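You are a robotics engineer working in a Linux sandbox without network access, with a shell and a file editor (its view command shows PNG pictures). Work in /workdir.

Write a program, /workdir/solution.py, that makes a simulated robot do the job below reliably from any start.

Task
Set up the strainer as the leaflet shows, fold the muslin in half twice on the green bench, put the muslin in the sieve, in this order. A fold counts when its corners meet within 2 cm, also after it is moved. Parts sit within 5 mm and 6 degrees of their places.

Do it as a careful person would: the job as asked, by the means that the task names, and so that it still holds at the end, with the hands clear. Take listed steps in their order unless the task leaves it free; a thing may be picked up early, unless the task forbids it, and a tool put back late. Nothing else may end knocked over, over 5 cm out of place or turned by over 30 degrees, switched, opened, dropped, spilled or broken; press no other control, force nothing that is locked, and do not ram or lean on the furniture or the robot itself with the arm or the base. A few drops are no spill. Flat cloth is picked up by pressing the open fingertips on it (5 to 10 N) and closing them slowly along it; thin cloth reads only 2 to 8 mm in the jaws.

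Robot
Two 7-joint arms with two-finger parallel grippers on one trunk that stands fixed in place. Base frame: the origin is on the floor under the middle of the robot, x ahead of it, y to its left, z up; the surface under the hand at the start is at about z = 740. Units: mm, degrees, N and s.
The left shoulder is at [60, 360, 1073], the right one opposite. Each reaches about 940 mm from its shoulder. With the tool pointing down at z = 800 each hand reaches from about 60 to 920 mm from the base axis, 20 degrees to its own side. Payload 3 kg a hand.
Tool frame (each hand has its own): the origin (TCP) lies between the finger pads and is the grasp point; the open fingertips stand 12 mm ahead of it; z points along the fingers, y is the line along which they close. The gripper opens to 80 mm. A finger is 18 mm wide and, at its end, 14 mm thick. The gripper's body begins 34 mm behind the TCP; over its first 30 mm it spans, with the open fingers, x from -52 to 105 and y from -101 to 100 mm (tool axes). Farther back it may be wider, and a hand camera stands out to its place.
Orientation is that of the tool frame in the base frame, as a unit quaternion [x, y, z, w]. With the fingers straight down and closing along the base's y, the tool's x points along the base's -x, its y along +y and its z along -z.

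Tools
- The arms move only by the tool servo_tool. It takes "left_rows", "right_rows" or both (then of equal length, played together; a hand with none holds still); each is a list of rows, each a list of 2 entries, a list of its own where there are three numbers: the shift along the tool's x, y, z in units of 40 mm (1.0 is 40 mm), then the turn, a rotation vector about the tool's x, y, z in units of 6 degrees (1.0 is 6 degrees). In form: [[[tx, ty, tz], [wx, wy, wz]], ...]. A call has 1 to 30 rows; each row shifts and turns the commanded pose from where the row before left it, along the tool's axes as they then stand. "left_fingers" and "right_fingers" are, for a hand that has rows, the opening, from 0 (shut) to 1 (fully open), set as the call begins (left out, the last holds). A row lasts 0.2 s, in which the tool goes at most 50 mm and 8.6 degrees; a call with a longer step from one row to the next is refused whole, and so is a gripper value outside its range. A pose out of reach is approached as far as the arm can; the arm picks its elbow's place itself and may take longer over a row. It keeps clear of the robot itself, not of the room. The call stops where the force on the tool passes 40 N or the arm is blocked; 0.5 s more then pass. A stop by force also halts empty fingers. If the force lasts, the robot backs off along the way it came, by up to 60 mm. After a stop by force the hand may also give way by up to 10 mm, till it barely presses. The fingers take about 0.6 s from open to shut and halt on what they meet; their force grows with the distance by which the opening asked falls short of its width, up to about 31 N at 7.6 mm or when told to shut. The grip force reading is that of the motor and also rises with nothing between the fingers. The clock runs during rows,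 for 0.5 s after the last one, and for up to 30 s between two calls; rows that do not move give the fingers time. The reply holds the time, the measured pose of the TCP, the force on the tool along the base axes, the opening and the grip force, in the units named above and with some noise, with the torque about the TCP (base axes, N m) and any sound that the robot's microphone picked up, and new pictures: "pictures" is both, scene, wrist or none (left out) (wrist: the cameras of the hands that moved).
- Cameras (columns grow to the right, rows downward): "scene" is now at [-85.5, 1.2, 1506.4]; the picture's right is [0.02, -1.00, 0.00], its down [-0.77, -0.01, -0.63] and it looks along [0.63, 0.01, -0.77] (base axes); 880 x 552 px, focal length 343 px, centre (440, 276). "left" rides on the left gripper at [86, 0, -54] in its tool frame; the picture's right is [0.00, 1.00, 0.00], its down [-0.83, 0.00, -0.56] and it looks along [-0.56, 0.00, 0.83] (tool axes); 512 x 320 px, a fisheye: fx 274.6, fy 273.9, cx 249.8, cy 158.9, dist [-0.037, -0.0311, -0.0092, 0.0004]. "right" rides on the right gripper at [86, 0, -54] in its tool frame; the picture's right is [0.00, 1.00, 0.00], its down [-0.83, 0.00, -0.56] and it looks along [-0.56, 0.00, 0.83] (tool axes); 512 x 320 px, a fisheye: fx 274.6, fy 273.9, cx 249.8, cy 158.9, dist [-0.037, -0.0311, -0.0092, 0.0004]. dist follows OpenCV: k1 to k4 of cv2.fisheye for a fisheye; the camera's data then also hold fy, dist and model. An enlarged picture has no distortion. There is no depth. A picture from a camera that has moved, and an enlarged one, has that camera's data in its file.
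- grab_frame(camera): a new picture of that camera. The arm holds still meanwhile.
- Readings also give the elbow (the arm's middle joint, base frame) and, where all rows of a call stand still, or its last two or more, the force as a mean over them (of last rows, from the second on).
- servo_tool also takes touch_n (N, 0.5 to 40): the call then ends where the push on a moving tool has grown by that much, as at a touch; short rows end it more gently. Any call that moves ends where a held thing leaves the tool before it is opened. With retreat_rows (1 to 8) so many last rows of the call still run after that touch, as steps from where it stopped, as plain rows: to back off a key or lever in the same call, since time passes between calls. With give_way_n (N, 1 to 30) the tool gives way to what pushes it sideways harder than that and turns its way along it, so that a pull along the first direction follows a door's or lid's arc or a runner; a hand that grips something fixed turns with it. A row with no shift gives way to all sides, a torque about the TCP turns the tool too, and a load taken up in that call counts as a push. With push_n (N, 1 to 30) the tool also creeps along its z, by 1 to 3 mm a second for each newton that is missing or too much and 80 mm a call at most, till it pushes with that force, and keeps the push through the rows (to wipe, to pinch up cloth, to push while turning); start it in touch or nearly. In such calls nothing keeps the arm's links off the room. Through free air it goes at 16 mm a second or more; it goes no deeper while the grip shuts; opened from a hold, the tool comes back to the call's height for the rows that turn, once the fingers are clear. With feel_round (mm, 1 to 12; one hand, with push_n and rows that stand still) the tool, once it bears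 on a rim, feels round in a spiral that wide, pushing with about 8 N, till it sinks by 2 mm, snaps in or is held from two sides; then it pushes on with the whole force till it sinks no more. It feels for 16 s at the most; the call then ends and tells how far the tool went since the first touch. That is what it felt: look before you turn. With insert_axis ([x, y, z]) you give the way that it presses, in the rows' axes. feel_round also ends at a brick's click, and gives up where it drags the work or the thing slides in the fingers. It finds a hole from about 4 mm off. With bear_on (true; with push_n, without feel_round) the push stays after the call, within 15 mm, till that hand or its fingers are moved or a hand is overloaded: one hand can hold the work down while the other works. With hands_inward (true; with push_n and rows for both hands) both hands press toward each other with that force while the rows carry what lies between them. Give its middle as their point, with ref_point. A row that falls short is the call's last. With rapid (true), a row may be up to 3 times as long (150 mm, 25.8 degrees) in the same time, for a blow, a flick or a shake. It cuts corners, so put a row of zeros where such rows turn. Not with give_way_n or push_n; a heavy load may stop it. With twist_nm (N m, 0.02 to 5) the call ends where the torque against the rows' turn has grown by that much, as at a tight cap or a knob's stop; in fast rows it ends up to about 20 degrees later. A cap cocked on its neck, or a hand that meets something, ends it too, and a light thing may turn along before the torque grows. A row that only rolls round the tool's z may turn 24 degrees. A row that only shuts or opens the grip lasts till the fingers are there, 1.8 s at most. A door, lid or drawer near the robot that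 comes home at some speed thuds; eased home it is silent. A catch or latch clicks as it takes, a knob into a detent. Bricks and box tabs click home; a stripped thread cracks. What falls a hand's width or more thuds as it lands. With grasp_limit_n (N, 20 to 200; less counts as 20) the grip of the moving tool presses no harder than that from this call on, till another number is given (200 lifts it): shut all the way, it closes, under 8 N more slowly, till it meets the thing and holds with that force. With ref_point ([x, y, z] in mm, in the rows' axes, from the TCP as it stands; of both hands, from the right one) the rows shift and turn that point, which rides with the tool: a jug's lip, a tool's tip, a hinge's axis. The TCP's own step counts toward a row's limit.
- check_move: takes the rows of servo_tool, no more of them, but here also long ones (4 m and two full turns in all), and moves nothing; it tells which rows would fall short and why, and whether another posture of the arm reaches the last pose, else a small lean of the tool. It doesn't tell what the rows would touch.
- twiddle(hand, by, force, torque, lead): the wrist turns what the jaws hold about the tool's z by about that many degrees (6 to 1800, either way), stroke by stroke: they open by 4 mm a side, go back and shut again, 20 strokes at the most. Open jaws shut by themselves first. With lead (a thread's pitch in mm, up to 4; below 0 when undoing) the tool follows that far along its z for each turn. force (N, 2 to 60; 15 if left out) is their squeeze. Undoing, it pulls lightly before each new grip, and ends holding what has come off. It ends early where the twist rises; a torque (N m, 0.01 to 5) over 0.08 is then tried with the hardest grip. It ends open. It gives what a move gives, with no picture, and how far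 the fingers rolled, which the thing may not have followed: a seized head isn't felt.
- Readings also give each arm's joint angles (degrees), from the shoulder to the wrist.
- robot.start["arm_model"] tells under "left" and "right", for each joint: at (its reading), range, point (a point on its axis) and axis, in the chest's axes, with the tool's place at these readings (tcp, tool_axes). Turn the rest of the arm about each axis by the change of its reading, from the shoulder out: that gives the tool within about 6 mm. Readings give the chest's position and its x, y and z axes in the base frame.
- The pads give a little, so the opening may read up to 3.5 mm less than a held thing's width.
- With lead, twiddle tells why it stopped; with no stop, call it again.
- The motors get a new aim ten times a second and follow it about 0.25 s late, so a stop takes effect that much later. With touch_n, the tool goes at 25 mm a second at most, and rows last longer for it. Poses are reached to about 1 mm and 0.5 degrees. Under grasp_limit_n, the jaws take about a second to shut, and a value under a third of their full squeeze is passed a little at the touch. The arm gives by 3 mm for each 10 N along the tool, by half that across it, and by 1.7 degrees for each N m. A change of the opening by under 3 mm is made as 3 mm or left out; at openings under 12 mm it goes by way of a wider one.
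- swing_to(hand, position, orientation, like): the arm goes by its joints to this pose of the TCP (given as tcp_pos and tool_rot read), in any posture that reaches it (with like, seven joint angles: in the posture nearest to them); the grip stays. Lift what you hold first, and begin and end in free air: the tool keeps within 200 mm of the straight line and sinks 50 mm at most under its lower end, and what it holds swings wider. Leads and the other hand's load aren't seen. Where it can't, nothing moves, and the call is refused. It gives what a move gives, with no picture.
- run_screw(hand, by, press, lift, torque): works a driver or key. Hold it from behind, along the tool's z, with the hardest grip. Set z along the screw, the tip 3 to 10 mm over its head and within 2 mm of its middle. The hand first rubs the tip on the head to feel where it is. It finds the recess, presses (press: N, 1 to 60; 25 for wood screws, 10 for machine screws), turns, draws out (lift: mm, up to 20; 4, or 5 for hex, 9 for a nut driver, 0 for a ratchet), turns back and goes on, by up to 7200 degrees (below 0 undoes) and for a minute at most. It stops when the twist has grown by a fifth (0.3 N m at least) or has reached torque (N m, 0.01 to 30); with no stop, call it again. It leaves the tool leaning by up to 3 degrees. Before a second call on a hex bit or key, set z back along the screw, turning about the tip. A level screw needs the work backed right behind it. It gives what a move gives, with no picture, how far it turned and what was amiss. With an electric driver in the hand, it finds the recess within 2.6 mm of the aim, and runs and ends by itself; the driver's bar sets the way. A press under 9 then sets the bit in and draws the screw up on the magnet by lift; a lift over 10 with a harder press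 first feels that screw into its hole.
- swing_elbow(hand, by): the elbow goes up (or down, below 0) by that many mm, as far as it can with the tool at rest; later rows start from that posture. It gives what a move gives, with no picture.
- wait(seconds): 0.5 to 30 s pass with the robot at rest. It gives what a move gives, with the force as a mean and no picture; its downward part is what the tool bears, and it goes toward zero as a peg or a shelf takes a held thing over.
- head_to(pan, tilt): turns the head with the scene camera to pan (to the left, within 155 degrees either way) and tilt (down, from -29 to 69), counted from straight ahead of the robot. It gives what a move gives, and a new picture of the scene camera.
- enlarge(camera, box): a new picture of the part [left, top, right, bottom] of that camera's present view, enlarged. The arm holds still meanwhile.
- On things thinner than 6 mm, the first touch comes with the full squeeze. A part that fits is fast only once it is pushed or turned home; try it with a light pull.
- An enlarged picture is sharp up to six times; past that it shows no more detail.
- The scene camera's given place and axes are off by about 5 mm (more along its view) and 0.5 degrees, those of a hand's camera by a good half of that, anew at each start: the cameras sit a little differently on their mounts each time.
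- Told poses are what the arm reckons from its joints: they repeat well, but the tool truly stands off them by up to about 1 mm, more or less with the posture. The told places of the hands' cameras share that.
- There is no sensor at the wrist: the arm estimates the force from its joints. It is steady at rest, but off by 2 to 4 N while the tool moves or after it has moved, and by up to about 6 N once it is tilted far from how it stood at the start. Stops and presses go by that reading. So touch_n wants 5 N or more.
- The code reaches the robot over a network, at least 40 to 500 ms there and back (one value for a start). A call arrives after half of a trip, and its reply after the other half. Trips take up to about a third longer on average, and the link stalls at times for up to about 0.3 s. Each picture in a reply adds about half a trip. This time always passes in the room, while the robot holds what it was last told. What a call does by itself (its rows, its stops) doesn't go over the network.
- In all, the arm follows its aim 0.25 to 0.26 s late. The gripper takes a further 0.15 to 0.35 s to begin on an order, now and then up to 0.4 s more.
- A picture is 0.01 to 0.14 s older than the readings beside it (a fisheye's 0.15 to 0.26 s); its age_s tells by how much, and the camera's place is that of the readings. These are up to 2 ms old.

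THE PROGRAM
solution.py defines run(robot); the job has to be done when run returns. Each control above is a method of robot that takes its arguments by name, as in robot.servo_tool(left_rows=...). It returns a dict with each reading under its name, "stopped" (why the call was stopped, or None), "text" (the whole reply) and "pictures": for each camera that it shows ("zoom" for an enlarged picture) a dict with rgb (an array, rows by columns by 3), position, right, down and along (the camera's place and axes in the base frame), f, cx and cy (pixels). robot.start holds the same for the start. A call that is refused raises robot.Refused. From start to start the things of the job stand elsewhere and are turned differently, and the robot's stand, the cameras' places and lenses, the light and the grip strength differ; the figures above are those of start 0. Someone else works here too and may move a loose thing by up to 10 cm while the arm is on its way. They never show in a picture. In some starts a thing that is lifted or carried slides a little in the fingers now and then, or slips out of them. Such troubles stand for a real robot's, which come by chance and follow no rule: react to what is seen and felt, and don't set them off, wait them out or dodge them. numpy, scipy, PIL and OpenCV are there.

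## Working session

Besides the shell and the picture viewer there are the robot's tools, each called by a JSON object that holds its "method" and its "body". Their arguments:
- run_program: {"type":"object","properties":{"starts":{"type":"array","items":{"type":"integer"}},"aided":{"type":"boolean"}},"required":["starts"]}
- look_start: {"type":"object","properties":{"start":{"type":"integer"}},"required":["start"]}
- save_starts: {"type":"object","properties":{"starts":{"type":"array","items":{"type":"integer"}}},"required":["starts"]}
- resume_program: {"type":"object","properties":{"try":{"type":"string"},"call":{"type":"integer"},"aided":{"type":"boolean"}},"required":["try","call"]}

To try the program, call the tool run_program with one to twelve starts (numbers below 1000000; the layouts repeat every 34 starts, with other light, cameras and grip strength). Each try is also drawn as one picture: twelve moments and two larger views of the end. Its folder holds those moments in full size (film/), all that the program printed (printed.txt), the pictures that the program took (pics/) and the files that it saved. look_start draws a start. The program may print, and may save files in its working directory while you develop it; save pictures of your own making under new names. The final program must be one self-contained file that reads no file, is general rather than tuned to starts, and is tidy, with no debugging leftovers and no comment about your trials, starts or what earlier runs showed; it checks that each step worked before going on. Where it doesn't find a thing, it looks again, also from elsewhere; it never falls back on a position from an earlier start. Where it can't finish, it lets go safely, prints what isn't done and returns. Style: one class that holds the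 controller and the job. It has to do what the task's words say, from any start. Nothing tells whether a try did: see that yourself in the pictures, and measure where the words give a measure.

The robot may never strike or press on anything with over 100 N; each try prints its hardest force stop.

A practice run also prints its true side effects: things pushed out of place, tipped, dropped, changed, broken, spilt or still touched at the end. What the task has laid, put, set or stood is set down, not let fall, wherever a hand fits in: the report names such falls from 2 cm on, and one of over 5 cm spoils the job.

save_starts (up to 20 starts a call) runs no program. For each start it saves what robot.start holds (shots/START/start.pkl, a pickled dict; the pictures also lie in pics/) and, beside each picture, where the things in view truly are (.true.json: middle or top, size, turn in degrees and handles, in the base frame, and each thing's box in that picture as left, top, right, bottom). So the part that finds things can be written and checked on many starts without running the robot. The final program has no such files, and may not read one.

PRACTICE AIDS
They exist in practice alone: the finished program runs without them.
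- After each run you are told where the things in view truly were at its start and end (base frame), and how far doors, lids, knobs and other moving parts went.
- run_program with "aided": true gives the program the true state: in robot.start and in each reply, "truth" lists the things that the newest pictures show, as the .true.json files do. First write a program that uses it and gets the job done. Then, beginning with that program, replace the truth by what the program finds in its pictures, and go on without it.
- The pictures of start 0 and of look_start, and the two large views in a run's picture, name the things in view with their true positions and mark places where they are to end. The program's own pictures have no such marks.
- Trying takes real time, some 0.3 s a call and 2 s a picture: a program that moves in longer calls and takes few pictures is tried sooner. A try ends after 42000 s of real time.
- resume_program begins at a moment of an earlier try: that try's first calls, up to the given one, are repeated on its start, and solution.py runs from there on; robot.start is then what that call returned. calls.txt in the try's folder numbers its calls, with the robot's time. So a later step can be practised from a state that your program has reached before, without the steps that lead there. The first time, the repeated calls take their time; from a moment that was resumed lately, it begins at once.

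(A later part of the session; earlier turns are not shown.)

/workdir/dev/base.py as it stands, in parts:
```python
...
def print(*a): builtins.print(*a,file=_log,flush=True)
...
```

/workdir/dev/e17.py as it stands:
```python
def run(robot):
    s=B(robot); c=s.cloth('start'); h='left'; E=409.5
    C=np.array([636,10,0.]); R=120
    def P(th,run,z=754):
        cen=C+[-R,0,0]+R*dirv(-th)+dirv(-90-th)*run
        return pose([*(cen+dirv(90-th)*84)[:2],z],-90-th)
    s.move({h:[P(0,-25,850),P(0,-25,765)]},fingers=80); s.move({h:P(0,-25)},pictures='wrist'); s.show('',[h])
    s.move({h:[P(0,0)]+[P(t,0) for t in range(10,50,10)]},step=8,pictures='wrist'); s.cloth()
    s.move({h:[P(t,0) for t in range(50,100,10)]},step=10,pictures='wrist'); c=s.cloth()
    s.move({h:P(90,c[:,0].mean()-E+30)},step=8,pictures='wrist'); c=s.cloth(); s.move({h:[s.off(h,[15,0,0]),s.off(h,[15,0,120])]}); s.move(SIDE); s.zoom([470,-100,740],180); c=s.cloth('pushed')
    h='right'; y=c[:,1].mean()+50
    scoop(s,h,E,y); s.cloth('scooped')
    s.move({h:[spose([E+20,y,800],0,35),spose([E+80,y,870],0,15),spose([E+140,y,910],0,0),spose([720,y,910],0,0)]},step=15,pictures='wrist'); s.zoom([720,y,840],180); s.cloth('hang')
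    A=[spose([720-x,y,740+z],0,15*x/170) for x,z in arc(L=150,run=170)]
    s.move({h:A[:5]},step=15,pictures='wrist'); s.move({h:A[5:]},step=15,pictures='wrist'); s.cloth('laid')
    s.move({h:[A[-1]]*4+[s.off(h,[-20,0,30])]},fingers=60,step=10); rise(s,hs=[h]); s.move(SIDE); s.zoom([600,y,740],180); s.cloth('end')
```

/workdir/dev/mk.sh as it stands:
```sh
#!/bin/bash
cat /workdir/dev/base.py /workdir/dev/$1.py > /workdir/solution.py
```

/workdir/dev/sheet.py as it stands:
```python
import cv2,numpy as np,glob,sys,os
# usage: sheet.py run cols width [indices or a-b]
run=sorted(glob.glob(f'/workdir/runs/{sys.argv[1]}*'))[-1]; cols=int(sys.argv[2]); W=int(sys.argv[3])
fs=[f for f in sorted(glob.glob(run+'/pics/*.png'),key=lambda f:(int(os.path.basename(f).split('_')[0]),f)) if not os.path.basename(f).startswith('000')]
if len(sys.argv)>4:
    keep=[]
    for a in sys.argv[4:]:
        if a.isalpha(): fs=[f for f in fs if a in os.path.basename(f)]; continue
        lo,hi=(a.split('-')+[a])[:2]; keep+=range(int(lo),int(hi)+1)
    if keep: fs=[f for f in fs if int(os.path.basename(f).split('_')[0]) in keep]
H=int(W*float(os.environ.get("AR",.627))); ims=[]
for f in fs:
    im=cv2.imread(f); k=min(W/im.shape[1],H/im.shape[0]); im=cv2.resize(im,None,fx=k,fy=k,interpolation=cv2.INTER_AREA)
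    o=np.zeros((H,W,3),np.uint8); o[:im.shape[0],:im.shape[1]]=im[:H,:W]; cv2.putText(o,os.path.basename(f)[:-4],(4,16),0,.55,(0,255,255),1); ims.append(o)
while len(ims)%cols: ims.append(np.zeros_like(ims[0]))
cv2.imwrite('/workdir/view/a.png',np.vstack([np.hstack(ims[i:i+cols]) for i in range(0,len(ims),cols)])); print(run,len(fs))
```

View /workdir/view/a.png

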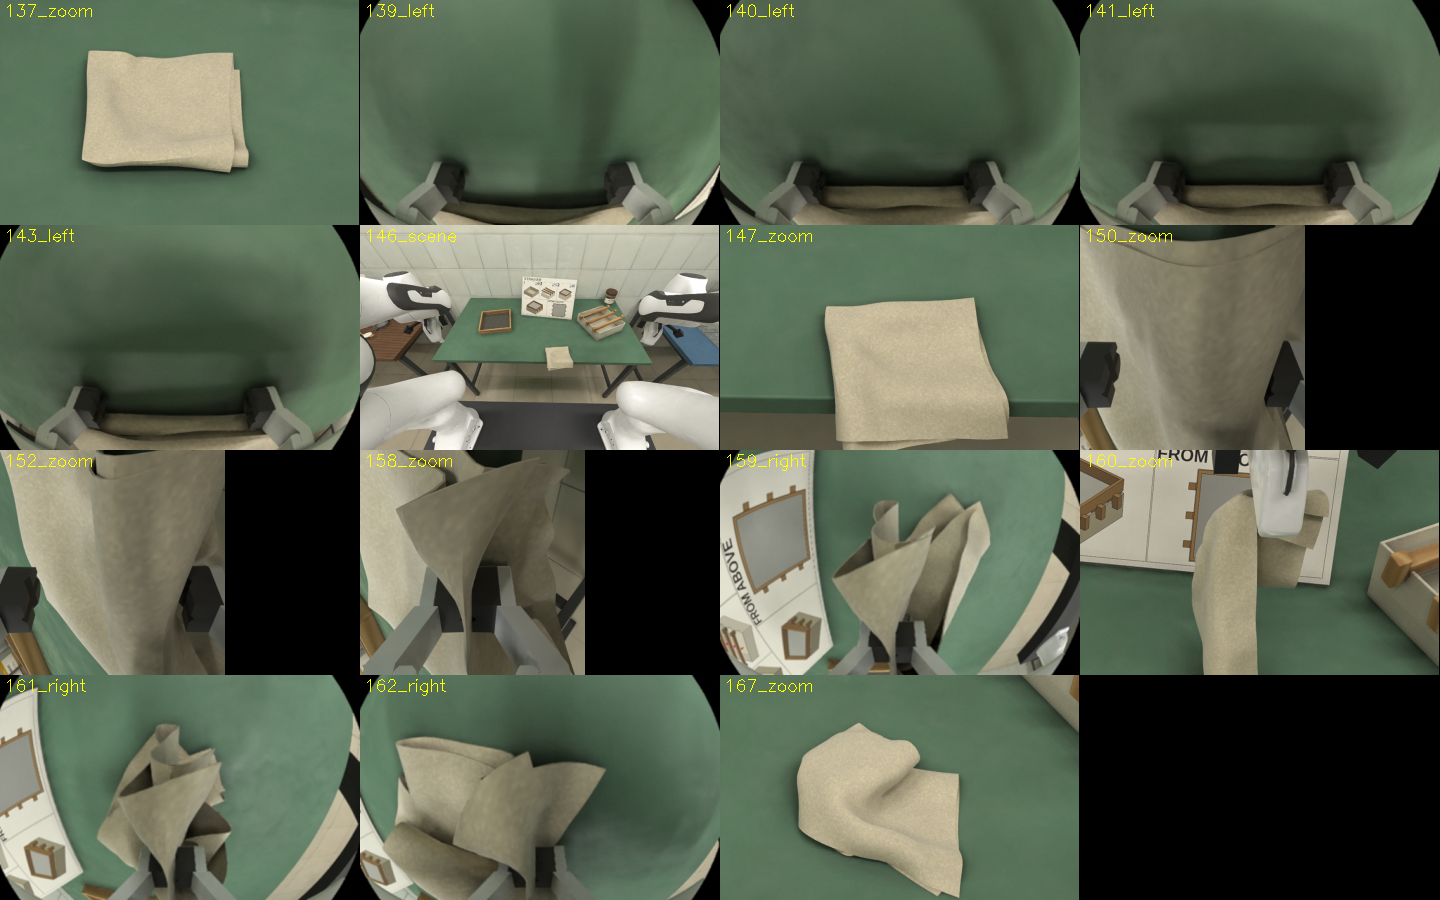

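```bash
cd /workdir && sed -i 's/c\[:,0\].mean()-E+30/c[:,0].mean()-E+10/' dev/e17.py && dev/mk.sh e17
```

```text
(no output)
```

{"method": "resume_program", "body": {"try": "028_start10", "call": 103, "aided": true}}

```text
start 10: the program crashed; ended at 311 s after 24 calls; force stops 1, the hardest at 54 N; side effects: muslin is still touched; picture: runs/031_start10/film.png
truly, at the start (base frame, mm): straining tub middle [751.0, -448.0, 777.0], turned 117.0 degrees; wooden bearer middle [489.0, 422.0, 759.0], turned 81.0 degrees; wooden bearer middle [438.0, -5.0, 759.0], turned -91.0 degrees; wooden bearer middle [517.0, -384.0, 759.0], turned 81.0 degrees; sieve middle [687.0, 338.0, 758.0], turned 10.0 degrees; muslin middle [667.0, 3.0, 750.0], its own corners [[517.0, 98.0, 741.0], [574.0, -137.0, 741.0], [784.0, -94.0, 741.0], [759.0, 152.0, 741.0]], 57% lying open; green bench top [770.0, 0.0, 740.0], turned -90.0 degrees; sieve top [687.0, 338.0, 744.0], turned 10.0 degrees
truly, at the end (base frame, mm): straining tub middle [751.0, -448.0, 777.0], turned 117.0 degrees; wooden bearer middle [688.0, -479.0, 819.0], turned 118.0 degrees; wooden bearer middle [752.0, -447.0, 819.0], turned -63.0 degrees; wooden bearer middle [817.0, -414.0, 819.0], turned 117.0 degrees; sieve middle [773.0, 363.0, 758.0], turned 10.0 degrees; muslin middle [586.0, -109.0, 747.0], its own corners [[566.0, -209.0, 741.0], [534.0, -203.0, 749.0], [528.0, -178.0, 763.0], [527.0, -176.0, 762.0]], 27% lying open; green bench top [770.0, 0.0, 740.0], turned -90.0 degrees; sieve top [773.0, 363.0, 744.0], turned 10.0 degrees; leaflet middle [938.0, -50.0, 873.0], turned -98.0 degrees
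Traceback (most recent call last):
  File "solution.py", line 157, in run
    s.move({h:[A[-1]]*4+[s.off(h,[-20,0,30])]},fingers=60,step=10); rise(s,hs=[h]); s.move(SIDE); s.zoom([600,y,740],180); s.cloth('end')
    ~~~~~~^^^^^^^^^^^^^^^^^^^^^^^^^^^^^^^^^^^^^^^^^^^^^^^^^^^^^^^^
  File "solution.py", line 56, in move
    r=s.upd(s.r.servo_tool(**args))
  File "solution.py", line 22, in upd
    if r.get('stopped') and 'asked' not in r['stopped']: raise SystemError('stop')
                                                         ^^^^^^^^^^^^^^^^^^^^^^^^^
SystemError: stop
```

```bash
cd /workdir && cat $(ls -d runs/* | tail -1)/log.txt; python3 dev/sheet.py "" 4 360 147-999
```

```text
start CLOTH top_z=764.0 [[722,-59,742],[724,-61,741],[697,-67,742],[694,-63,741]] lies_open=0.27
 t=262.4 | l [636.0, 119.2, 754.7] F[0.0, 0.0, 0.8] o80.0 g0.1
 CLOTH top_z=766.0 [[629,-179,742],[629,-182,741],[605,-170,742],[605,-165,741]] lies_open=0.28
 CLOTH top_z=771.0 [[462,-210,742],[460,-211,741],[451,-186,742],[455,-183,741]] lies_open=0.26
 CLOTH top_z=771.0 [[403,-209,742],[401,-210,741],[393,-184,741],[397,-181,740]] lies_open=0.26
pushed CLOTH top_z=766.0 [[403,-209,742],[401,-210,741],[393,-184,741],[397,-181,740]] lies_open=0.27
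above t=286.4 | r [377.0, -146.4, 828.3] F[0.6, 3.5, 0.1] o56.1 g0.0
[11.9, 5.7, 26.9, 159.4, -127.1, 36.4, 70.7]
under t=289.0 | r [415.9, -147.1, 742.3] F[-2.4, 2.6, 1.1] o56.1 g0.0
[9.2, 27.9, 24.0, 149.1, -138.5, 47.2, 73.6]
scooped t=296.9 | r [399.9, -146.0, 755.5] F[-0.6, 2.9, 9.8] o4.4 g41.7
scooped CLOTH top_z=766.0 [[401,-209,750],[398,-208,748],[395,-184,754],[395,-177,750]] lies_open=0.27
hang CLOTH top_z=928.0 [[731,-205,913],[692,-194,910],[708,-177,920],[711,-172,919]] lies_open=0.1
laid CLOTH top_z=784.0 [[543,-201,745],[530,-201,753],[536,-181,767],[539,-175,770]] lies_open=0.25
STOP stopped in row 3 (right hand): the force on the tool passed its limit at 54 N (the readings are from after the stop); the commanded pose is now the me
/workdir/runs/031_start10 8
```

View /workdir/view/a.png

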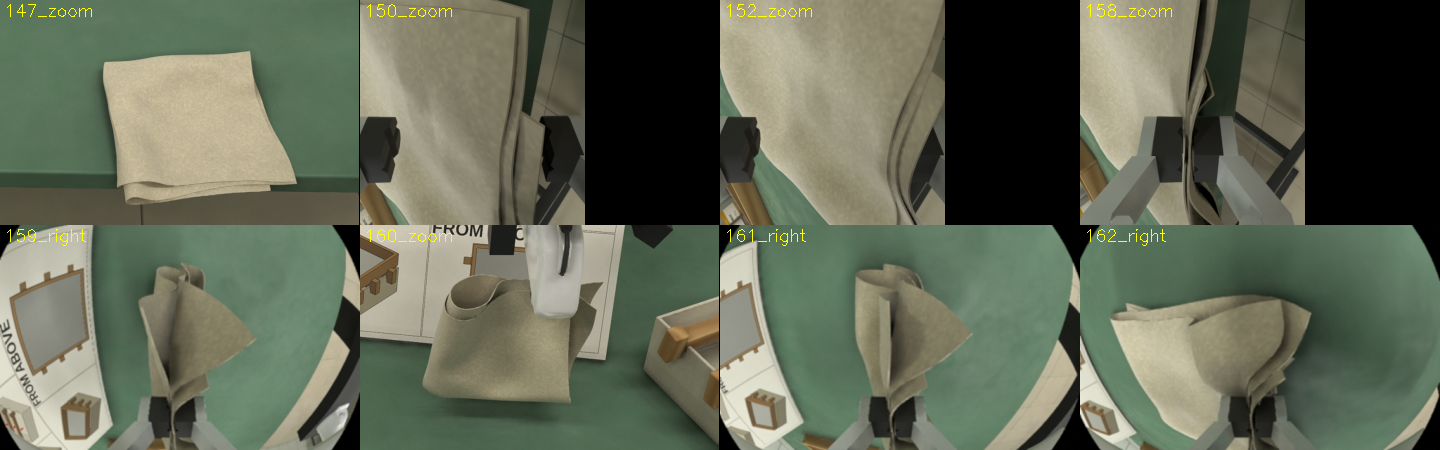

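```bash
cd /workdir && mkdir -p src && cat > dev/t2.py <<'E'
import pickle,numpy as np,cv2,json
ims=[]
for s in (1,7,13,20,22,29):
    p=pickle.load(open(f'shots/{s}/start.pkl','rb'))['pictures']['scene']
    im=cv2.GaussianBlur(np.asarray(p['rgb'],np.float32),(0,0),.7)+4; L=np.log(im); f=np.dstack([L[...,0]-L[...,1],L[...,2]-L[...,1],L[...,1]])
    g=(f[...,0]+f[...,1]<-.35)&(f[...,0]<-.1)&(f[...,1]<-.05); ref=np.median(f[g],0); f-=ref
    C=np.array([[0,0],[.30,.06],[.47,-.17],[.27,.2],[-.3,.5]]); lab=np.linalg.norm(f[...,None,:2]-C,axis=-1).argmin(-1)
    col=np.array([[0,120,0],[150,220,230],[0,80,200],[255,255,255],[200,0,0]],np.uint8)[lab]; col[(f[...,2]<-.15)&(lab%2==1)]//=3
    t=json.load(open(f'shots/{s}/pics/000_scene.true.json'))['things']; b=np.array([x['box'] for x in t if 'box' in x]); cx,cy=(b[:,0].min()+b[:,2].max())//2,b[:,3].max()
    sl=np.s_[cy-170:cy+10,cx-240:cx+240]; ims.append(np.vstack([np.asarray(p['rgb'])[sl][...,::-1],col[sl]])); print(s,ref.round(2))
cv2.imwrite('view/a.png',np.vstack([np.hstack(ims[:3]),np.hstack(ims[3:])]))
for s in range(34):
    for c in ('scene','left','right'):
        t=json.load(open(f'shots/{s}/pics/000_{c}.true.json'))['things']
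        l=[x for x in t if x['name']=='leaflet']
        if l: print(s,l[0]['centre'][:2],l[0]['yaw'],end='; '); break
E
python3 dev/t2.py
```

```text
1 [-0.27 -0.24  4.73]
7 [-0.27 -0.22  4.65]
13 [-0.26 -0.25  4.78]
20 [-0.19 -0.3   4.64]
22 [-0.28 -0.17  4.67]
29 [-0.25 -0.28  4.66]
2 [887.0, -76.0] -91.0; 5 [904.0, -44.0] -90.0; 9 [926.0, 12.0] -91.0; 11 [960.0, -108.0] -92.0; 12 [895.0, -9.0] -97.0; 13 [959.0, -61.0] -92.0; 16 [880.0, -14.0] -86.0; 18 [876.0, -17.0] -92.0; 19 [891.0, 126.0] -86.0; 22 [858.0, 16.0] -82.0; 23 [902.0, -12.0] -87.0; 25 [850.0, 62.0] -87.0; 27 [875.0, -21.0] -88.0; 32 [903.0, -98.0] -98.0; 
```

View /workdir/view/a.png

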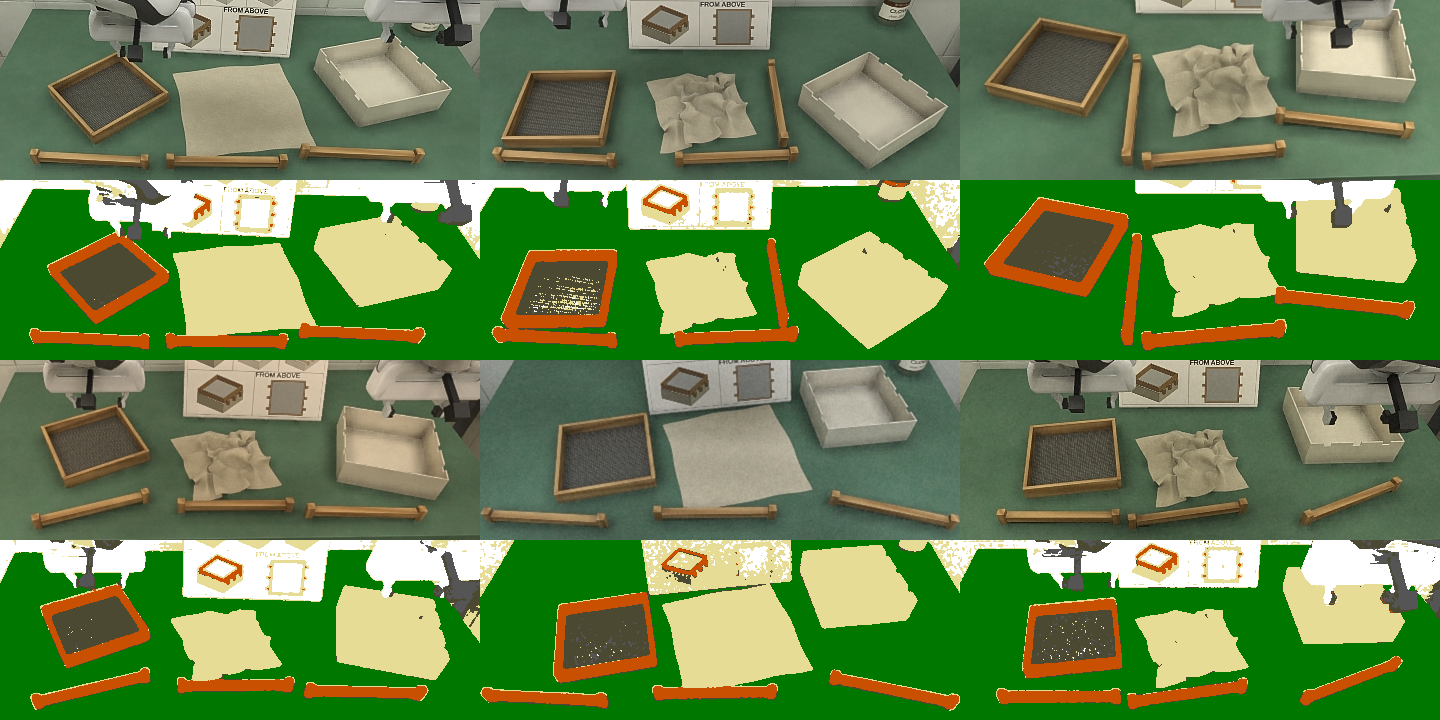

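```bash
cd /workdir && ls && ls dev src runs | head -120 && cat dev/base.py
```

```text
dev
pics
runs
shots
solution.py
src
start0
view
dev:
base.py
col.py
e1.py
e10.py
e11.py
e12.py
e13.py
e14.py
e15.py
e16.py
e17.py
e2.py
e3.py
e4.py
e5.py
e6.py
e7.py
e8.py
e9.py
kin.py
list.py
mk.sh
mont.py
sheet.py
t1.py
t2.py

runs:
003_start2
004_start10
005_start8
006_start8
007_start12
008_start12
009_start10
010_start10
011_start10
012_start10
013_start10
014_start10
015_start10
016_start10
017_start2
018_start10
019_start10
020_start10
021_start10
022_start10
023_start10
024_start10
025_start10
026_start10
027_start10
028_start10
029_start10
030_start10
031_start10

src:
import numpy as np, cv2, pickle, time
from scipy.spatial.transform import Rotation as Rot, Slerp
Z=740.0
_log=open('log.txt','a')
import builtins
def print(*a): builtins.print(*a,file=_log,flush=True)
def rot(axis,deg):
    a=np.asarray(axis,float); return Rot.from_rotvec(a/np.linalg.norm(a)*np.radians(deg)).as_matrix()
DOWN=np.diag([-1.,1,-1])
def pose(p,yaw=0,lean=None,tx=0,ty=0):
    T=np.eye(4); T[:3,3]=p
    R=rot([0,0,1],yaw)@DOWN@rot([1,0,0],tx)@rot([0,1,0],ty)
    if lean is not None and np.linalg.norm(lean)>0:
        R=rot([-lean[1],lean[0],0],np.linalg.norm(lean))@R
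    T[:3,:3]=R; return T
class B:
    def __init__(s,robot):
        s.r=robot; s.st=dict(robot.start); s.t0=time.time()
    def upd(s,r):
        s.st.update(r); 
        if r.get('stopped'): print('STOP',r['stopped'][:150])
        if r.get('stopped') and 'asked' not in r['stopped']: raise SystemError('stop')
        for k in r:
            if not any(x in k for x in ('tcp_pos','tool_rot','ft_','opening','grip_force','joint','elbow','chest','head','truth','pictures','text','stopped','time_s','mean force','taken','stops so far','times;')): print('  EXTRA',k,r[k])
        return r
    def T(s,h):
        T=np.eye(4); T[:3,3]=s.st[h+'_tcp_pos']; T[:3,:3]=Rot.from_quat(s.st[h+'_tool_rot']).as_matrix(); return T
    def show(s,tag,hs=('left','right')):
        print(f"{tag} t={s.st['time_s']}",*[f"| {h[0]} {s.st[h+'_tcp_pos']} F{s.st[h+'_ft_force']} o{s.st[h+'_opening']} g{s.st[h+'_grip_force']}" for h in hs])
    def move(s,paths,step=40,turn=8,fingers=None,hold=0,**kw):
        paths={h:[s.T(h)]+(list(p) if isinstance(p,list) else [p]) for h,p in paths.items()}
        n=max(len(p) for p in paths.values())
        for p in paths.values(): p+= [p[-1]]*(n-len(p))
        dense={h:[] for h in paths}
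        for i in range(n-1):
            k=1
            for p in paths.values():
                k=max(k,np.ceil(np.linalg.norm(p[i+1][:3,3]-p[i][:3,3])/step),np.ceil(np.degrees(Rot.from_matrix(p[i][:3,:3].T@p[i+1][:3,:3]).magnitude())/turn))
            k=int(k)
            for h,p in paths.items():
                rv=Rot.from_matrix(p[i][:3,:3].T@p[i+1][:3,:3]).as_rotvec()
                for j in range(1,k+1):
                    T=np.eye(4); T[:3,3]=p[i][:3,3]+(p[i+1][:3,3]-p[i][:3,3])*j/k; T[:3,:3]=p[i][:3,:3]@Rot.from_rotvec(rv*j/k).as_matrix()
                    dense[h].append(T)
        for h in dense: dense[h]+=[dense[h][-1]]*hold
        N=len(next(iter(dense.values())))
        for a in range(0,N,30):
            args=dict(kw)
            for h,d in dense.items():
                prev=s.T(h); rows=[]
                for T in d[a:a+30]:
                    D=np.linalg.inv(prev)@T
                    rows.append([np.round(D[:3,3]/40,5).tolist(),np.round(np.degrees(Rot.from_matrix(D[:3,:3]).as_rotvec())/6,5).tolist()]); prev=T
                args[h+'_rows']=rows
                if fingers is not None and a==0: args[h+'_fingers']=(fingers[h] if isinstance(fingers,dict) else fingers)/80
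            r=s.upd(s.r.servo_tool(**args))
            if r['stopped']: break
        return r
    def grip(s,hs,mm,n=5,**kw):
        a={}
        for h in hs: a[h+'_rows']=[[[0,0,0],[0,0,0]]]*n; a[h+'_fingers']=mm/80
        return s.upd(s.r.servo_tool(**a,**kw))
    def off(s,h,d):
        T=s.T(h); T[:3,3]+=d; return T
    def thing(s,n):
        t=s.st['truth']; t=t['things'] if isinstance(t,dict) else t
        return [x for x in t if x['name']==n and 'centre' in x]
    def cloth(s,tag=''):
        m=s.thing('muslin')
        if not m: print(tag,'no muslin'); return None
        m=m[0]; print(tag,'CLOTH',*[str(np.round(v).astype(int).tolist()).replace(' ','') if isinstance(v,list) else f'{k}={v}' for k,v in m.items() if k not in('name','corners','box','centre')]); return np.array(m['own_corners'])
    def zoom(s,P,mm):
        p=s.r.start['pictures'].get('scene') if not hasattr(s,'cam') else s.cam
        if p is None: p=s.upd(s.r.grab_frame(camera='scene'))['pictures']['scene']
        s.cam=p
        d=np.array(P)-p['position']; z=d@p['along']
        u=np.array([p['cx']+p['f']*(d@p['right'])/z,p['cy']+p['f']*(d@p['down'])/z]); w=p['f']*mm/z
        return s.upd(s.r.enlarge(camera='scene',box=[max(0,int(u[0]-w)),max(0,int(u[1]-w*.627)),min(880,int(u[0]+w)),min(552,int(u[1]+w*.627))]))['pictures']['zoom']
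PARK={'right':pose([300,-640,1120],0),'left':pose([300,640,1120],0)}
H=['left','right']; SG={'left':1,'right':-1}
def dirv(a): return rot([0,0,1],a)@[1.,0,0]
def ang(v): return np.degrees(np.arctan2(v[1],v[0]))
def unit(v): v=np.array([v[0],v[1],0.]); return v/np.linalg.norm(v)
def up(T,z): T=T.copy(); T[2,3]+=z; return T

def pinch(s,P,op=56,F=8,pic='none',must=True,hi=100):
    s.move({h:up(T,hi) for h,T in P.items()},fingers=op)
    for k in range(3):
        s.move({h:up(T,14) for h,T in P.items()},fingers=op); s.move({h:up(T,6) for h,T in P.items()},pictures=pic)
        s.grip(list(P),op,n=6,push_n=F); s.grip(list(P),0,n=4,push_n=F); s.grip(list(P),0,n=2); s.show(f'pinched {op}',list(P))
        P={h:T for h,T in P.items() if s.st[h+'_opening']<.5}
        if not P or not must: return
        s.move({h:up(T,30) for h,T in P.items()}); op=min(80,op+8); s.grip(list(P),op,n=4)
    raise SystemError('no pinch')
def pair(m,a,w,z,tilt=0,roll=0):
    """two hands back to back; a = heading square to the line between them"""
    o={}
    for h in H:
        n=dirv(a+90*SG[h]); T=pose([0,0,0],a-90*SG[h],lean=n[:2]*tilt)
        T[:3,:3]=rot(dirv(a+90),roll)@T[:3,:3]
        T[:3,3]=np.array([m[0],m[1],740+z+9*np.sin(np.radians(tilt))])+n*w-12*T[:3,2]; o[h]=T
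    return o
def go(s,ps,**k): return s.move({h:[p[h] for p in ps] for h in H},**k)
def rise(s,z=130,hs=H,**k): s.move({h:up(s.T(h),z) for h in hs},step=25,**k)
SIDE={'left':pose([380,480,1020],-60),'right':pose([380,-480,1020],60)}
def square(C,a,half=161.5):
    return np.array([np.array([C[0],C[1],740.])+dirv(a)*half*i+dirv(a+90)*half*j for i,j in ((-1,1),(-1,-1),(1,-1),(1,1))])
def stretch(s,c,ks,tg,d=24,F=5,over=2):
    P={};Q={}
    for h,k in ks.items():
        b=unit(unit(c[k-1]-c[k])+unit(c[(k+1)%4]-c[k])); 
        P[h]=pose([*(c[k]+b*d)[:2],752],-60*SG[h]); Q[h]=pose([*(tg[k]+unit(tg[k-2]-tg[k])*(d-over))[:2],752],-60*SG[h])
    s.move({h:[up(T,90),up(T,14)] for h,T in P.items()},fingers=0); s.move({h:up(T,5) for h,T in P.items()})
    s.grip(list(P),0,n=4,push_n=F); s.show('press')
    for h in Q: Q[h][2,3]=s.T(h)[2,3]
    s.move(Q,step=8,push_n=F); s.show('pulled'); rise(s,90)
def hz(s,hs=H):
    for h in hs: s.upd(s.r.enlarge(camera=h,box=[150,130,350,319]))
def unjam(s,hs,lim=6):
    for k in range(4):
        J=[h for h in hs if s.st[h+'_opening']>lim]
        if not J: return
        T={h:s.T(h) for h in J}; W=lambda T,a:T@np.block([[rot([0,0,1],a),np.zeros((3,1))],[np.zeros((1,3)),1]])
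        if k%2==0: s.move({h:[W(T[h],8),W(T[h],-8),T[h]] for h in J},hold=2)
        else: s.grip(J,24,n=2); s.grip(J,0,n=4)
        s.show(f'unjam {k}',J)
def arc(n=10,L=150,run=220,z1=10):
    return [(run*np.sin(t)**1.0*(.75)+run*.25*t/(np.pi/2),z1+(L-z1)*np.cos(t)) for t in np.linspace(0,np.pi/2,n)]
def spose(lp,op,rho,yaw=90):
    T=pose([0,0,0],yaw,lean=np.array([-rho,0.])); r=np.radians(rho); c=np.array([-np.cos(r),0,-np.sin(r)])
    T[:3,3]=np.array(lp)-12*T[:3,2]-op/2*c; return T
def scoop(s,h,E,y,rho=45,yaw=90,pic=True):
    P=lambda x,z,op:spose([E+x,y,740+z],op,rho,yaw)
    s.move({h:[spose([E+40,y-60,900],56,10,yaw),P(-45,60,56)]},fingers=56); s.show('above',[h]); print(s.st[h+'_joint angles'])
    s.move({h:[P(-45,-26,56),P(-4,-26,56)]},step=15); s.show('under',[h]); print(s.st[h+'_joint angles'])
    if pic: hz(s,[h])
    s.move({h:P(-4,0,56)},step=6)
    if pic: hz(s,[h])
    for op in (44,32,20): s.move({h:P(-4,1,op)},fingers=op,hold=1)
    s.move({h:P(-2,4,0)},fingers=0,hold=4); s.show('scooped',[h])
    if pic: hz(s,[h])
```

```bash
cd /workdir && for f in e4 e9 e15 e17; do echo "#### $f"; cat dev/$f.py; done; cat dev/mk.sh; cat dev/t2.py; cat dev/col.py
```

```text
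#### e4
def run(robot):
    s=B(robot)
    PARK={'right':pose([300,-640,1120],-45),'left':pose([300,640,1120],45)}
    s.move(PARK,pictures='scene')
    sv=s.thing('sieve')[0]; bs=s.thing('wooden bearer'); tub=s.thing('straining tub')[0]
    front=[t for t in s.st['truth'] if t['name']=='green bench'][0]['top'][0]-350
    d=lambda a:rot([0,0,1],a)@[1,0,0]
    def pp(h,p,a,q,b,z,zc):
        s.move({h:[pose([*p[:2],930],a),pose([*p[:2],790],a)]},fingers=40); s.move({h:pose([*p[:2],762],a)},step=10); s.grip([h],0)
        s.move({h:[pose([*p[:2],zc],a),pose([*q[:2],zc],b),pose([*q[:2],z+28],b)]},step=30); s.move({h:pose([*q[:2],z+24],b)})
        s.move({h:pose([*q[:2],z-4],b)},touch_n=6); s.show('down',[h]); s.grip([h],34); s.move({h:pose([*q[:2],950],b)})
    ta=tub['yaw']%180
    for k,b in zip((1,0,-1),bs[::-1]):
        a=b['yaw']%180; c=np.array(b['centre'])
        if c[1]>150:
            n=np.array([front+35,0,0]); pp('left',c,a-180,n,-90,762,800); s.move({'left':PARK['left']}); c,a=n,90
        pp('right',c-d(a)*55,a,tub['centre']-d(ta)*55+d(ta-90)*75*k,ta,817,875)
    a=(sv['yaw']+45)%90-45; n=np.array([front+130,290,0])
    pp('left',sv['centre']-d(a)*112.5,a-90,n-d(0)*112.5,-90,762,800); s.move({'left':PARK['left']})
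    ta=(ta+45)%90-45
    pp('right',n-d(90)*112.5,0,tub['centre']-d(ta)*112.5,ta-90,845,900)
    s.move(PARK,pictures='scene')
#### e9
def run(robot):
    s=B(robot); c=s.cloth('start')
    tg=square([610,20],0)
    for ks in ({'left':0,'right':2},{'left':3,'right':1},{'left':0,'right':2}):
        stretch(s,c,ks,tg); s.move(SIDE); s.zoom([610,20,740],260); c=s.cloth('after'); print(np.round([np.linalg.norm(c[i]-c[j]) for i,j in ((0,1),(1,2),(2,3),(3,0),(0,2),(1,3))]))
#### e15
def run(robot):
    s=B(robot); c=s.cloth('start'); E=420; h='right'
    s.move({h:[pose([370,-200,850],0),pose([370,-200,738],0),pose([385,-200,738],0)]},fingers=0); s.move({h:pose([425,-200,738],0)},step=3,touch_n=5); s.show('edge',[h]); E=s.st['right_tcp_pos'][0]+9
    s.move({h:[pose([370,-200,738],0),pose([370,-200,900],0)]})
    l,r=(c[2]+c[3])/2,(c[1]+c[0])/2; m=(l+r)/2; a=ang(l-r)-90; w=140
    go(s,[pair(m,-30,200,200),pair(m,a,w,110)])
    pinch(s,pair(m,a,w,0),56); s.cloth('pinched')
    b=-90; d=dirv(b); q=np.array([E-32+161,-130,0])
    go(s,[pair(m,a,w,165),pair(q,b,w,165)],step=20)
    go(s,[pair(q-d*x,b,w,z,0,roll=-15*x/220) for x,z in arc(L=148,run=200)],step=15); s.cloth('laid')
    go(s,[pair(q-d*200,b,w,10,0,roll=-15)]*4+[pair(q-d*260,b,w,16,0,roll=-15)],fingers=40,step=10)
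    rise(s); go(s,[pair(m,-30,200,200)]); s.move(SIDE); s.zoom([560,0,740],260); c=s.cloth('fold1')
    h='right'; y=c[:2,1].mean()+76
    scoop(s,h,E,y); s.zoom([450,0,740],300)
    x1=c[2:,0].mean(); y1=c[2:,1].mean()+76
    F=[spose([E+(x1-20-E)*(1-np.cos(t))/2,y+(y1-y)*t/np.pi,744+125*np.sin(t)+8*t/np.pi],0,45-60*t/np.pi) for t in np.linspace(0,np.pi,13)[1:]]
    s.move({h:F[:6]},step=15,pictures='wrist'); s.zoom([560,0,740],260); s.cloth('top')
    s.move({h:F[6:10]},step=15,pictures='wrist'); s.cloth('desc')
    s.move({h:F[10:]},step=15,pictures='wrist'); s.cloth('down')
    s.grip([h],40,pictures='wrist'); rise(s,hs=[h]); s.move(SIDE); s.zoom([620,0,740],180); s.cloth('fold2')
#### e17
def run(robot):
    s=B(robot); c=s.cloth('start'); h='left'; E=409.5
    C=np.array([636,10,0.]); R=120
    def P(th,run,z=754):
        cen=C+[-R,0,0]+R*dirv(-th)+dirv(-90-th)*run
        return pose([*(cen+dirv(90-th)*84)[:2],z],-90-th)
    s.move({h:[P(0,-25,850),P(0,-25,765)]},fingers=80); s.move({h:P(0,-25)},pictures='wrist'); s.show('',[h])
    s.move({h:[P(0,0)]+[P(t,0) for t in range(10,50,10)]},step=8,pictures='wrist'); s.cloth()
    s.move({h:[P(t,0) for t in range(50,100,10)]},step=10,pictures='wrist'); c=s.cloth()
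    s.move({h:P(90,c[:,0].mean()-E+10)},step=8,pictures='wrist'); c=s.cloth(); s.move({h:[s.off(h,[15,0,0]),s.off(h,[15,0,120])]}); s.move(SIDE); s.zoom([470,-100,740],180); c=s.cloth('pushed')
    h='right'; y=c[:,1].mean()+50
    scoop(s,h,E,y); s.cloth('scooped')
    s.move({h:[spose([E+20,y,800],0,35),spose([E+80,y,870],0,15),spose([E+140,y,910],0,0),spose([720,y,910],0,0)]},step=15,pictures='wrist'); s.zoom([720,y,840],180); s.cloth('hang')
    A=[spose([720-x,y,740+z],0,15*x/170) for x,z in arc(L=150,run=170)]
    s.move({h:A[:5]},step=15,pictures='wrist'); s.move({h:A[5:]},step=15,pictures='wrist'); s.cloth('laid')
    s.move({h:[A[-1]]*4+[s.off(h,[-20,0,30])]},fingers=60,step=10); rise(s,hs=[h]); s.move(SIDE); s.zoom([600,y,740],180); s.cloth('end')
#!/bin/bash
cat /workdir/dev/base.py /workdir/dev/$1.py > /workdir/solution.py
import pickle,numpy as np,cv2,json
ims=[]
for s in (1,7,13,20,22,29):
    p=pickle.load(open(f'shots/{s}/start.pkl','rb'))['pictures']['scene']
    im=cv2.GaussianBlur(np.asarray(p['rgb'],np.float32),(0,0),.7)+4; L=np.log(im); f=np.dstack([L[...,0]-L[...,1],L[...,2]-L[...,1],L[...,1]])
    g=(f[...,0]+f[...,1]<-.35)&(f[...,0]<-.1)&(f[...,1]<-.05); ref=np.median(f[g],0); f-=ref
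    C=np.array([[0,0],[.30,.06],[.47,-.17],[.27,.2],[-.3,.5]]); lab=np.linalg.norm(f[...,None,:2]-C,axis=-1).argmin(-1)
    col=np.array([[0,120,0],[150,220,230],[0,80,200],[255,255,255],[200,0,0]],np.uint8)[lab]; col[(f[...,2]<-.15)&(lab%2==1)]//=3
    t=json.load(open(f'shots/{s}/pics/000_scene.true.json'))['things']; b=np.array([x['box'] for x in t if 'box' in x]); cx,cy=(b[:,0].min()+b[:,2].max())//2,b[:,3].max()
    sl=np.s_[cy-170:cy+10,cx-240:cx+240]; ims.append(np.vstack([np.asarray(p['rgb'])[sl][...,::-1],col[sl]])); print(s,ref.round(2))
cv2.imwrite('view/a.png',np.vstack([np.hstack(ims[:3]),np.hstack(ims[3:])]))
for s in range(34):
    for c in ('scene','left','right'):
        t=json.load(open(f'shots/{s}/pics/000_{c}.true.json'))['things']
        l=[x for x in t if x['name']=='leaflet']
        if l: print(s,l[0]['centre'][:2],l[0]['yaw'],end='; '); break
import pickle,json,numpy as np,cv2
np.set_printoptions(precision=2,suppress=True,linewidth=200)
def proj(p,P):
    d=np.array(P,float)-p['position']; c=np.stack([d@p['right'],d@p['down'],d@p['along']],-1)
    if 'dist' in p:
        r=np.hypot(c[:,0],c[:,1]); t=np.arctan2(r,c[:,2]); k=p['dist']; td=t*(1+k[0]*t**2+k[1]*t**4+k[2]*t**6+k[3]*t**8)
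        td[t>0.9]=10
        return np.stack([p['cx']+p['f']*td*c[:,0]/r,p['cy']+p['fy']*td*c[:,1]/r],-1)
    return np.stack([p['cx']+p['f']*c[:,0]/c[:,2],p['cy']+p['f']*c[:,1]/c[:,2]],-1)
def loc(t,pts):
    a=np.radians(t['yaw']); R=np.array([[np.cos(a),-np.sin(a),0],[np.sin(a),np.cos(a),0],[0,0,1]])
    return np.array(pts)@R.T+t.get('centre',t.get('top'))
res={}
for s in range(34):
    d=pickle.load(open(f'shots/{s}/start.pkl','rb'))
    T=json.load(open(f'shots/{s}/pics/000_scene.true.json'))['things']
    g=np.linspace(-1,1,15); G=np.array([(a,b,0) for a in g for b in g])
    pts={'bench':loc(T[6],G*[650,320,0]),'tub':loc(T[0],G*[100,100,0]+[0,0,37]),'bearer':np.vstack([loc(T[i],G*[110,3,0]+[0,0,9]) for i in (1,2,3)]),'mesh':loc(T[4],G*[60,60,0]-[0,0,14]),'frame':np.vstack([loc(T[4],G*[110,1,0]+[0,e*112,17]) for e in(1,-1)]),'cloth':G*80+T[5]['centre']}
    for cam,p in d['pictures'].items():
        im=cv2.GaussianBlur(p['rgb'].astype(np.float32),(0,0),.6)+4
        o={}
        for k,P in pts.items():
            u=proj(p,P).round().astype(int); ok=(u[:,0]>=0)&(u[:,1]>=0)&(u[:,0]<im.shape[1])&(u[:,1]<im.shape[0])
            if ok.mean()<(.2 if k=='bench' else .9): continue
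            c=im[u[ok,1],u[ok,0]]; f=np.stack([np.log(c[:,0]/c[:,1]),np.log(c[:,2]/c[:,1]),np.log(c[:,1])],1)
            if k=='bench': f=f[f[:,0]+f[:,1]<-.45]
            o[k]=np.median(f,0)
        for k in o: res.setdefault((cam=='scene',k),[]).append(o[k]-(o['bench'] if k!='bench' else 0))
for k,v in sorted(res.items()):
    v=np.array(v); print(k,len(v),'med',np.median(v,0),'sd',v.std(0),'min',v.min(0),'max',v.max(0))
print({(p['f'],p['cx'],p['cy'],tuple(p['dist'])) .__repr__() for s in range(3) for c,p in pickle.load(open(f'shots/{s}/start.pkl','rb'))['pictures'].items() if c!='scene'})
from scipy.spatial.transform import Rotation as R
for s in range(4):
    d=pickle.load(open(f'shots/{s}/start.pkl','rb'))
    for h in('left','right'):
        r=R.from_quat(d[h+'_tool_rot']).as_matrix(); p=d['pictures'][h]; print(r.T@(p['position']-d[h+'_tcp_pos']),100*r.T@p['along'])
```

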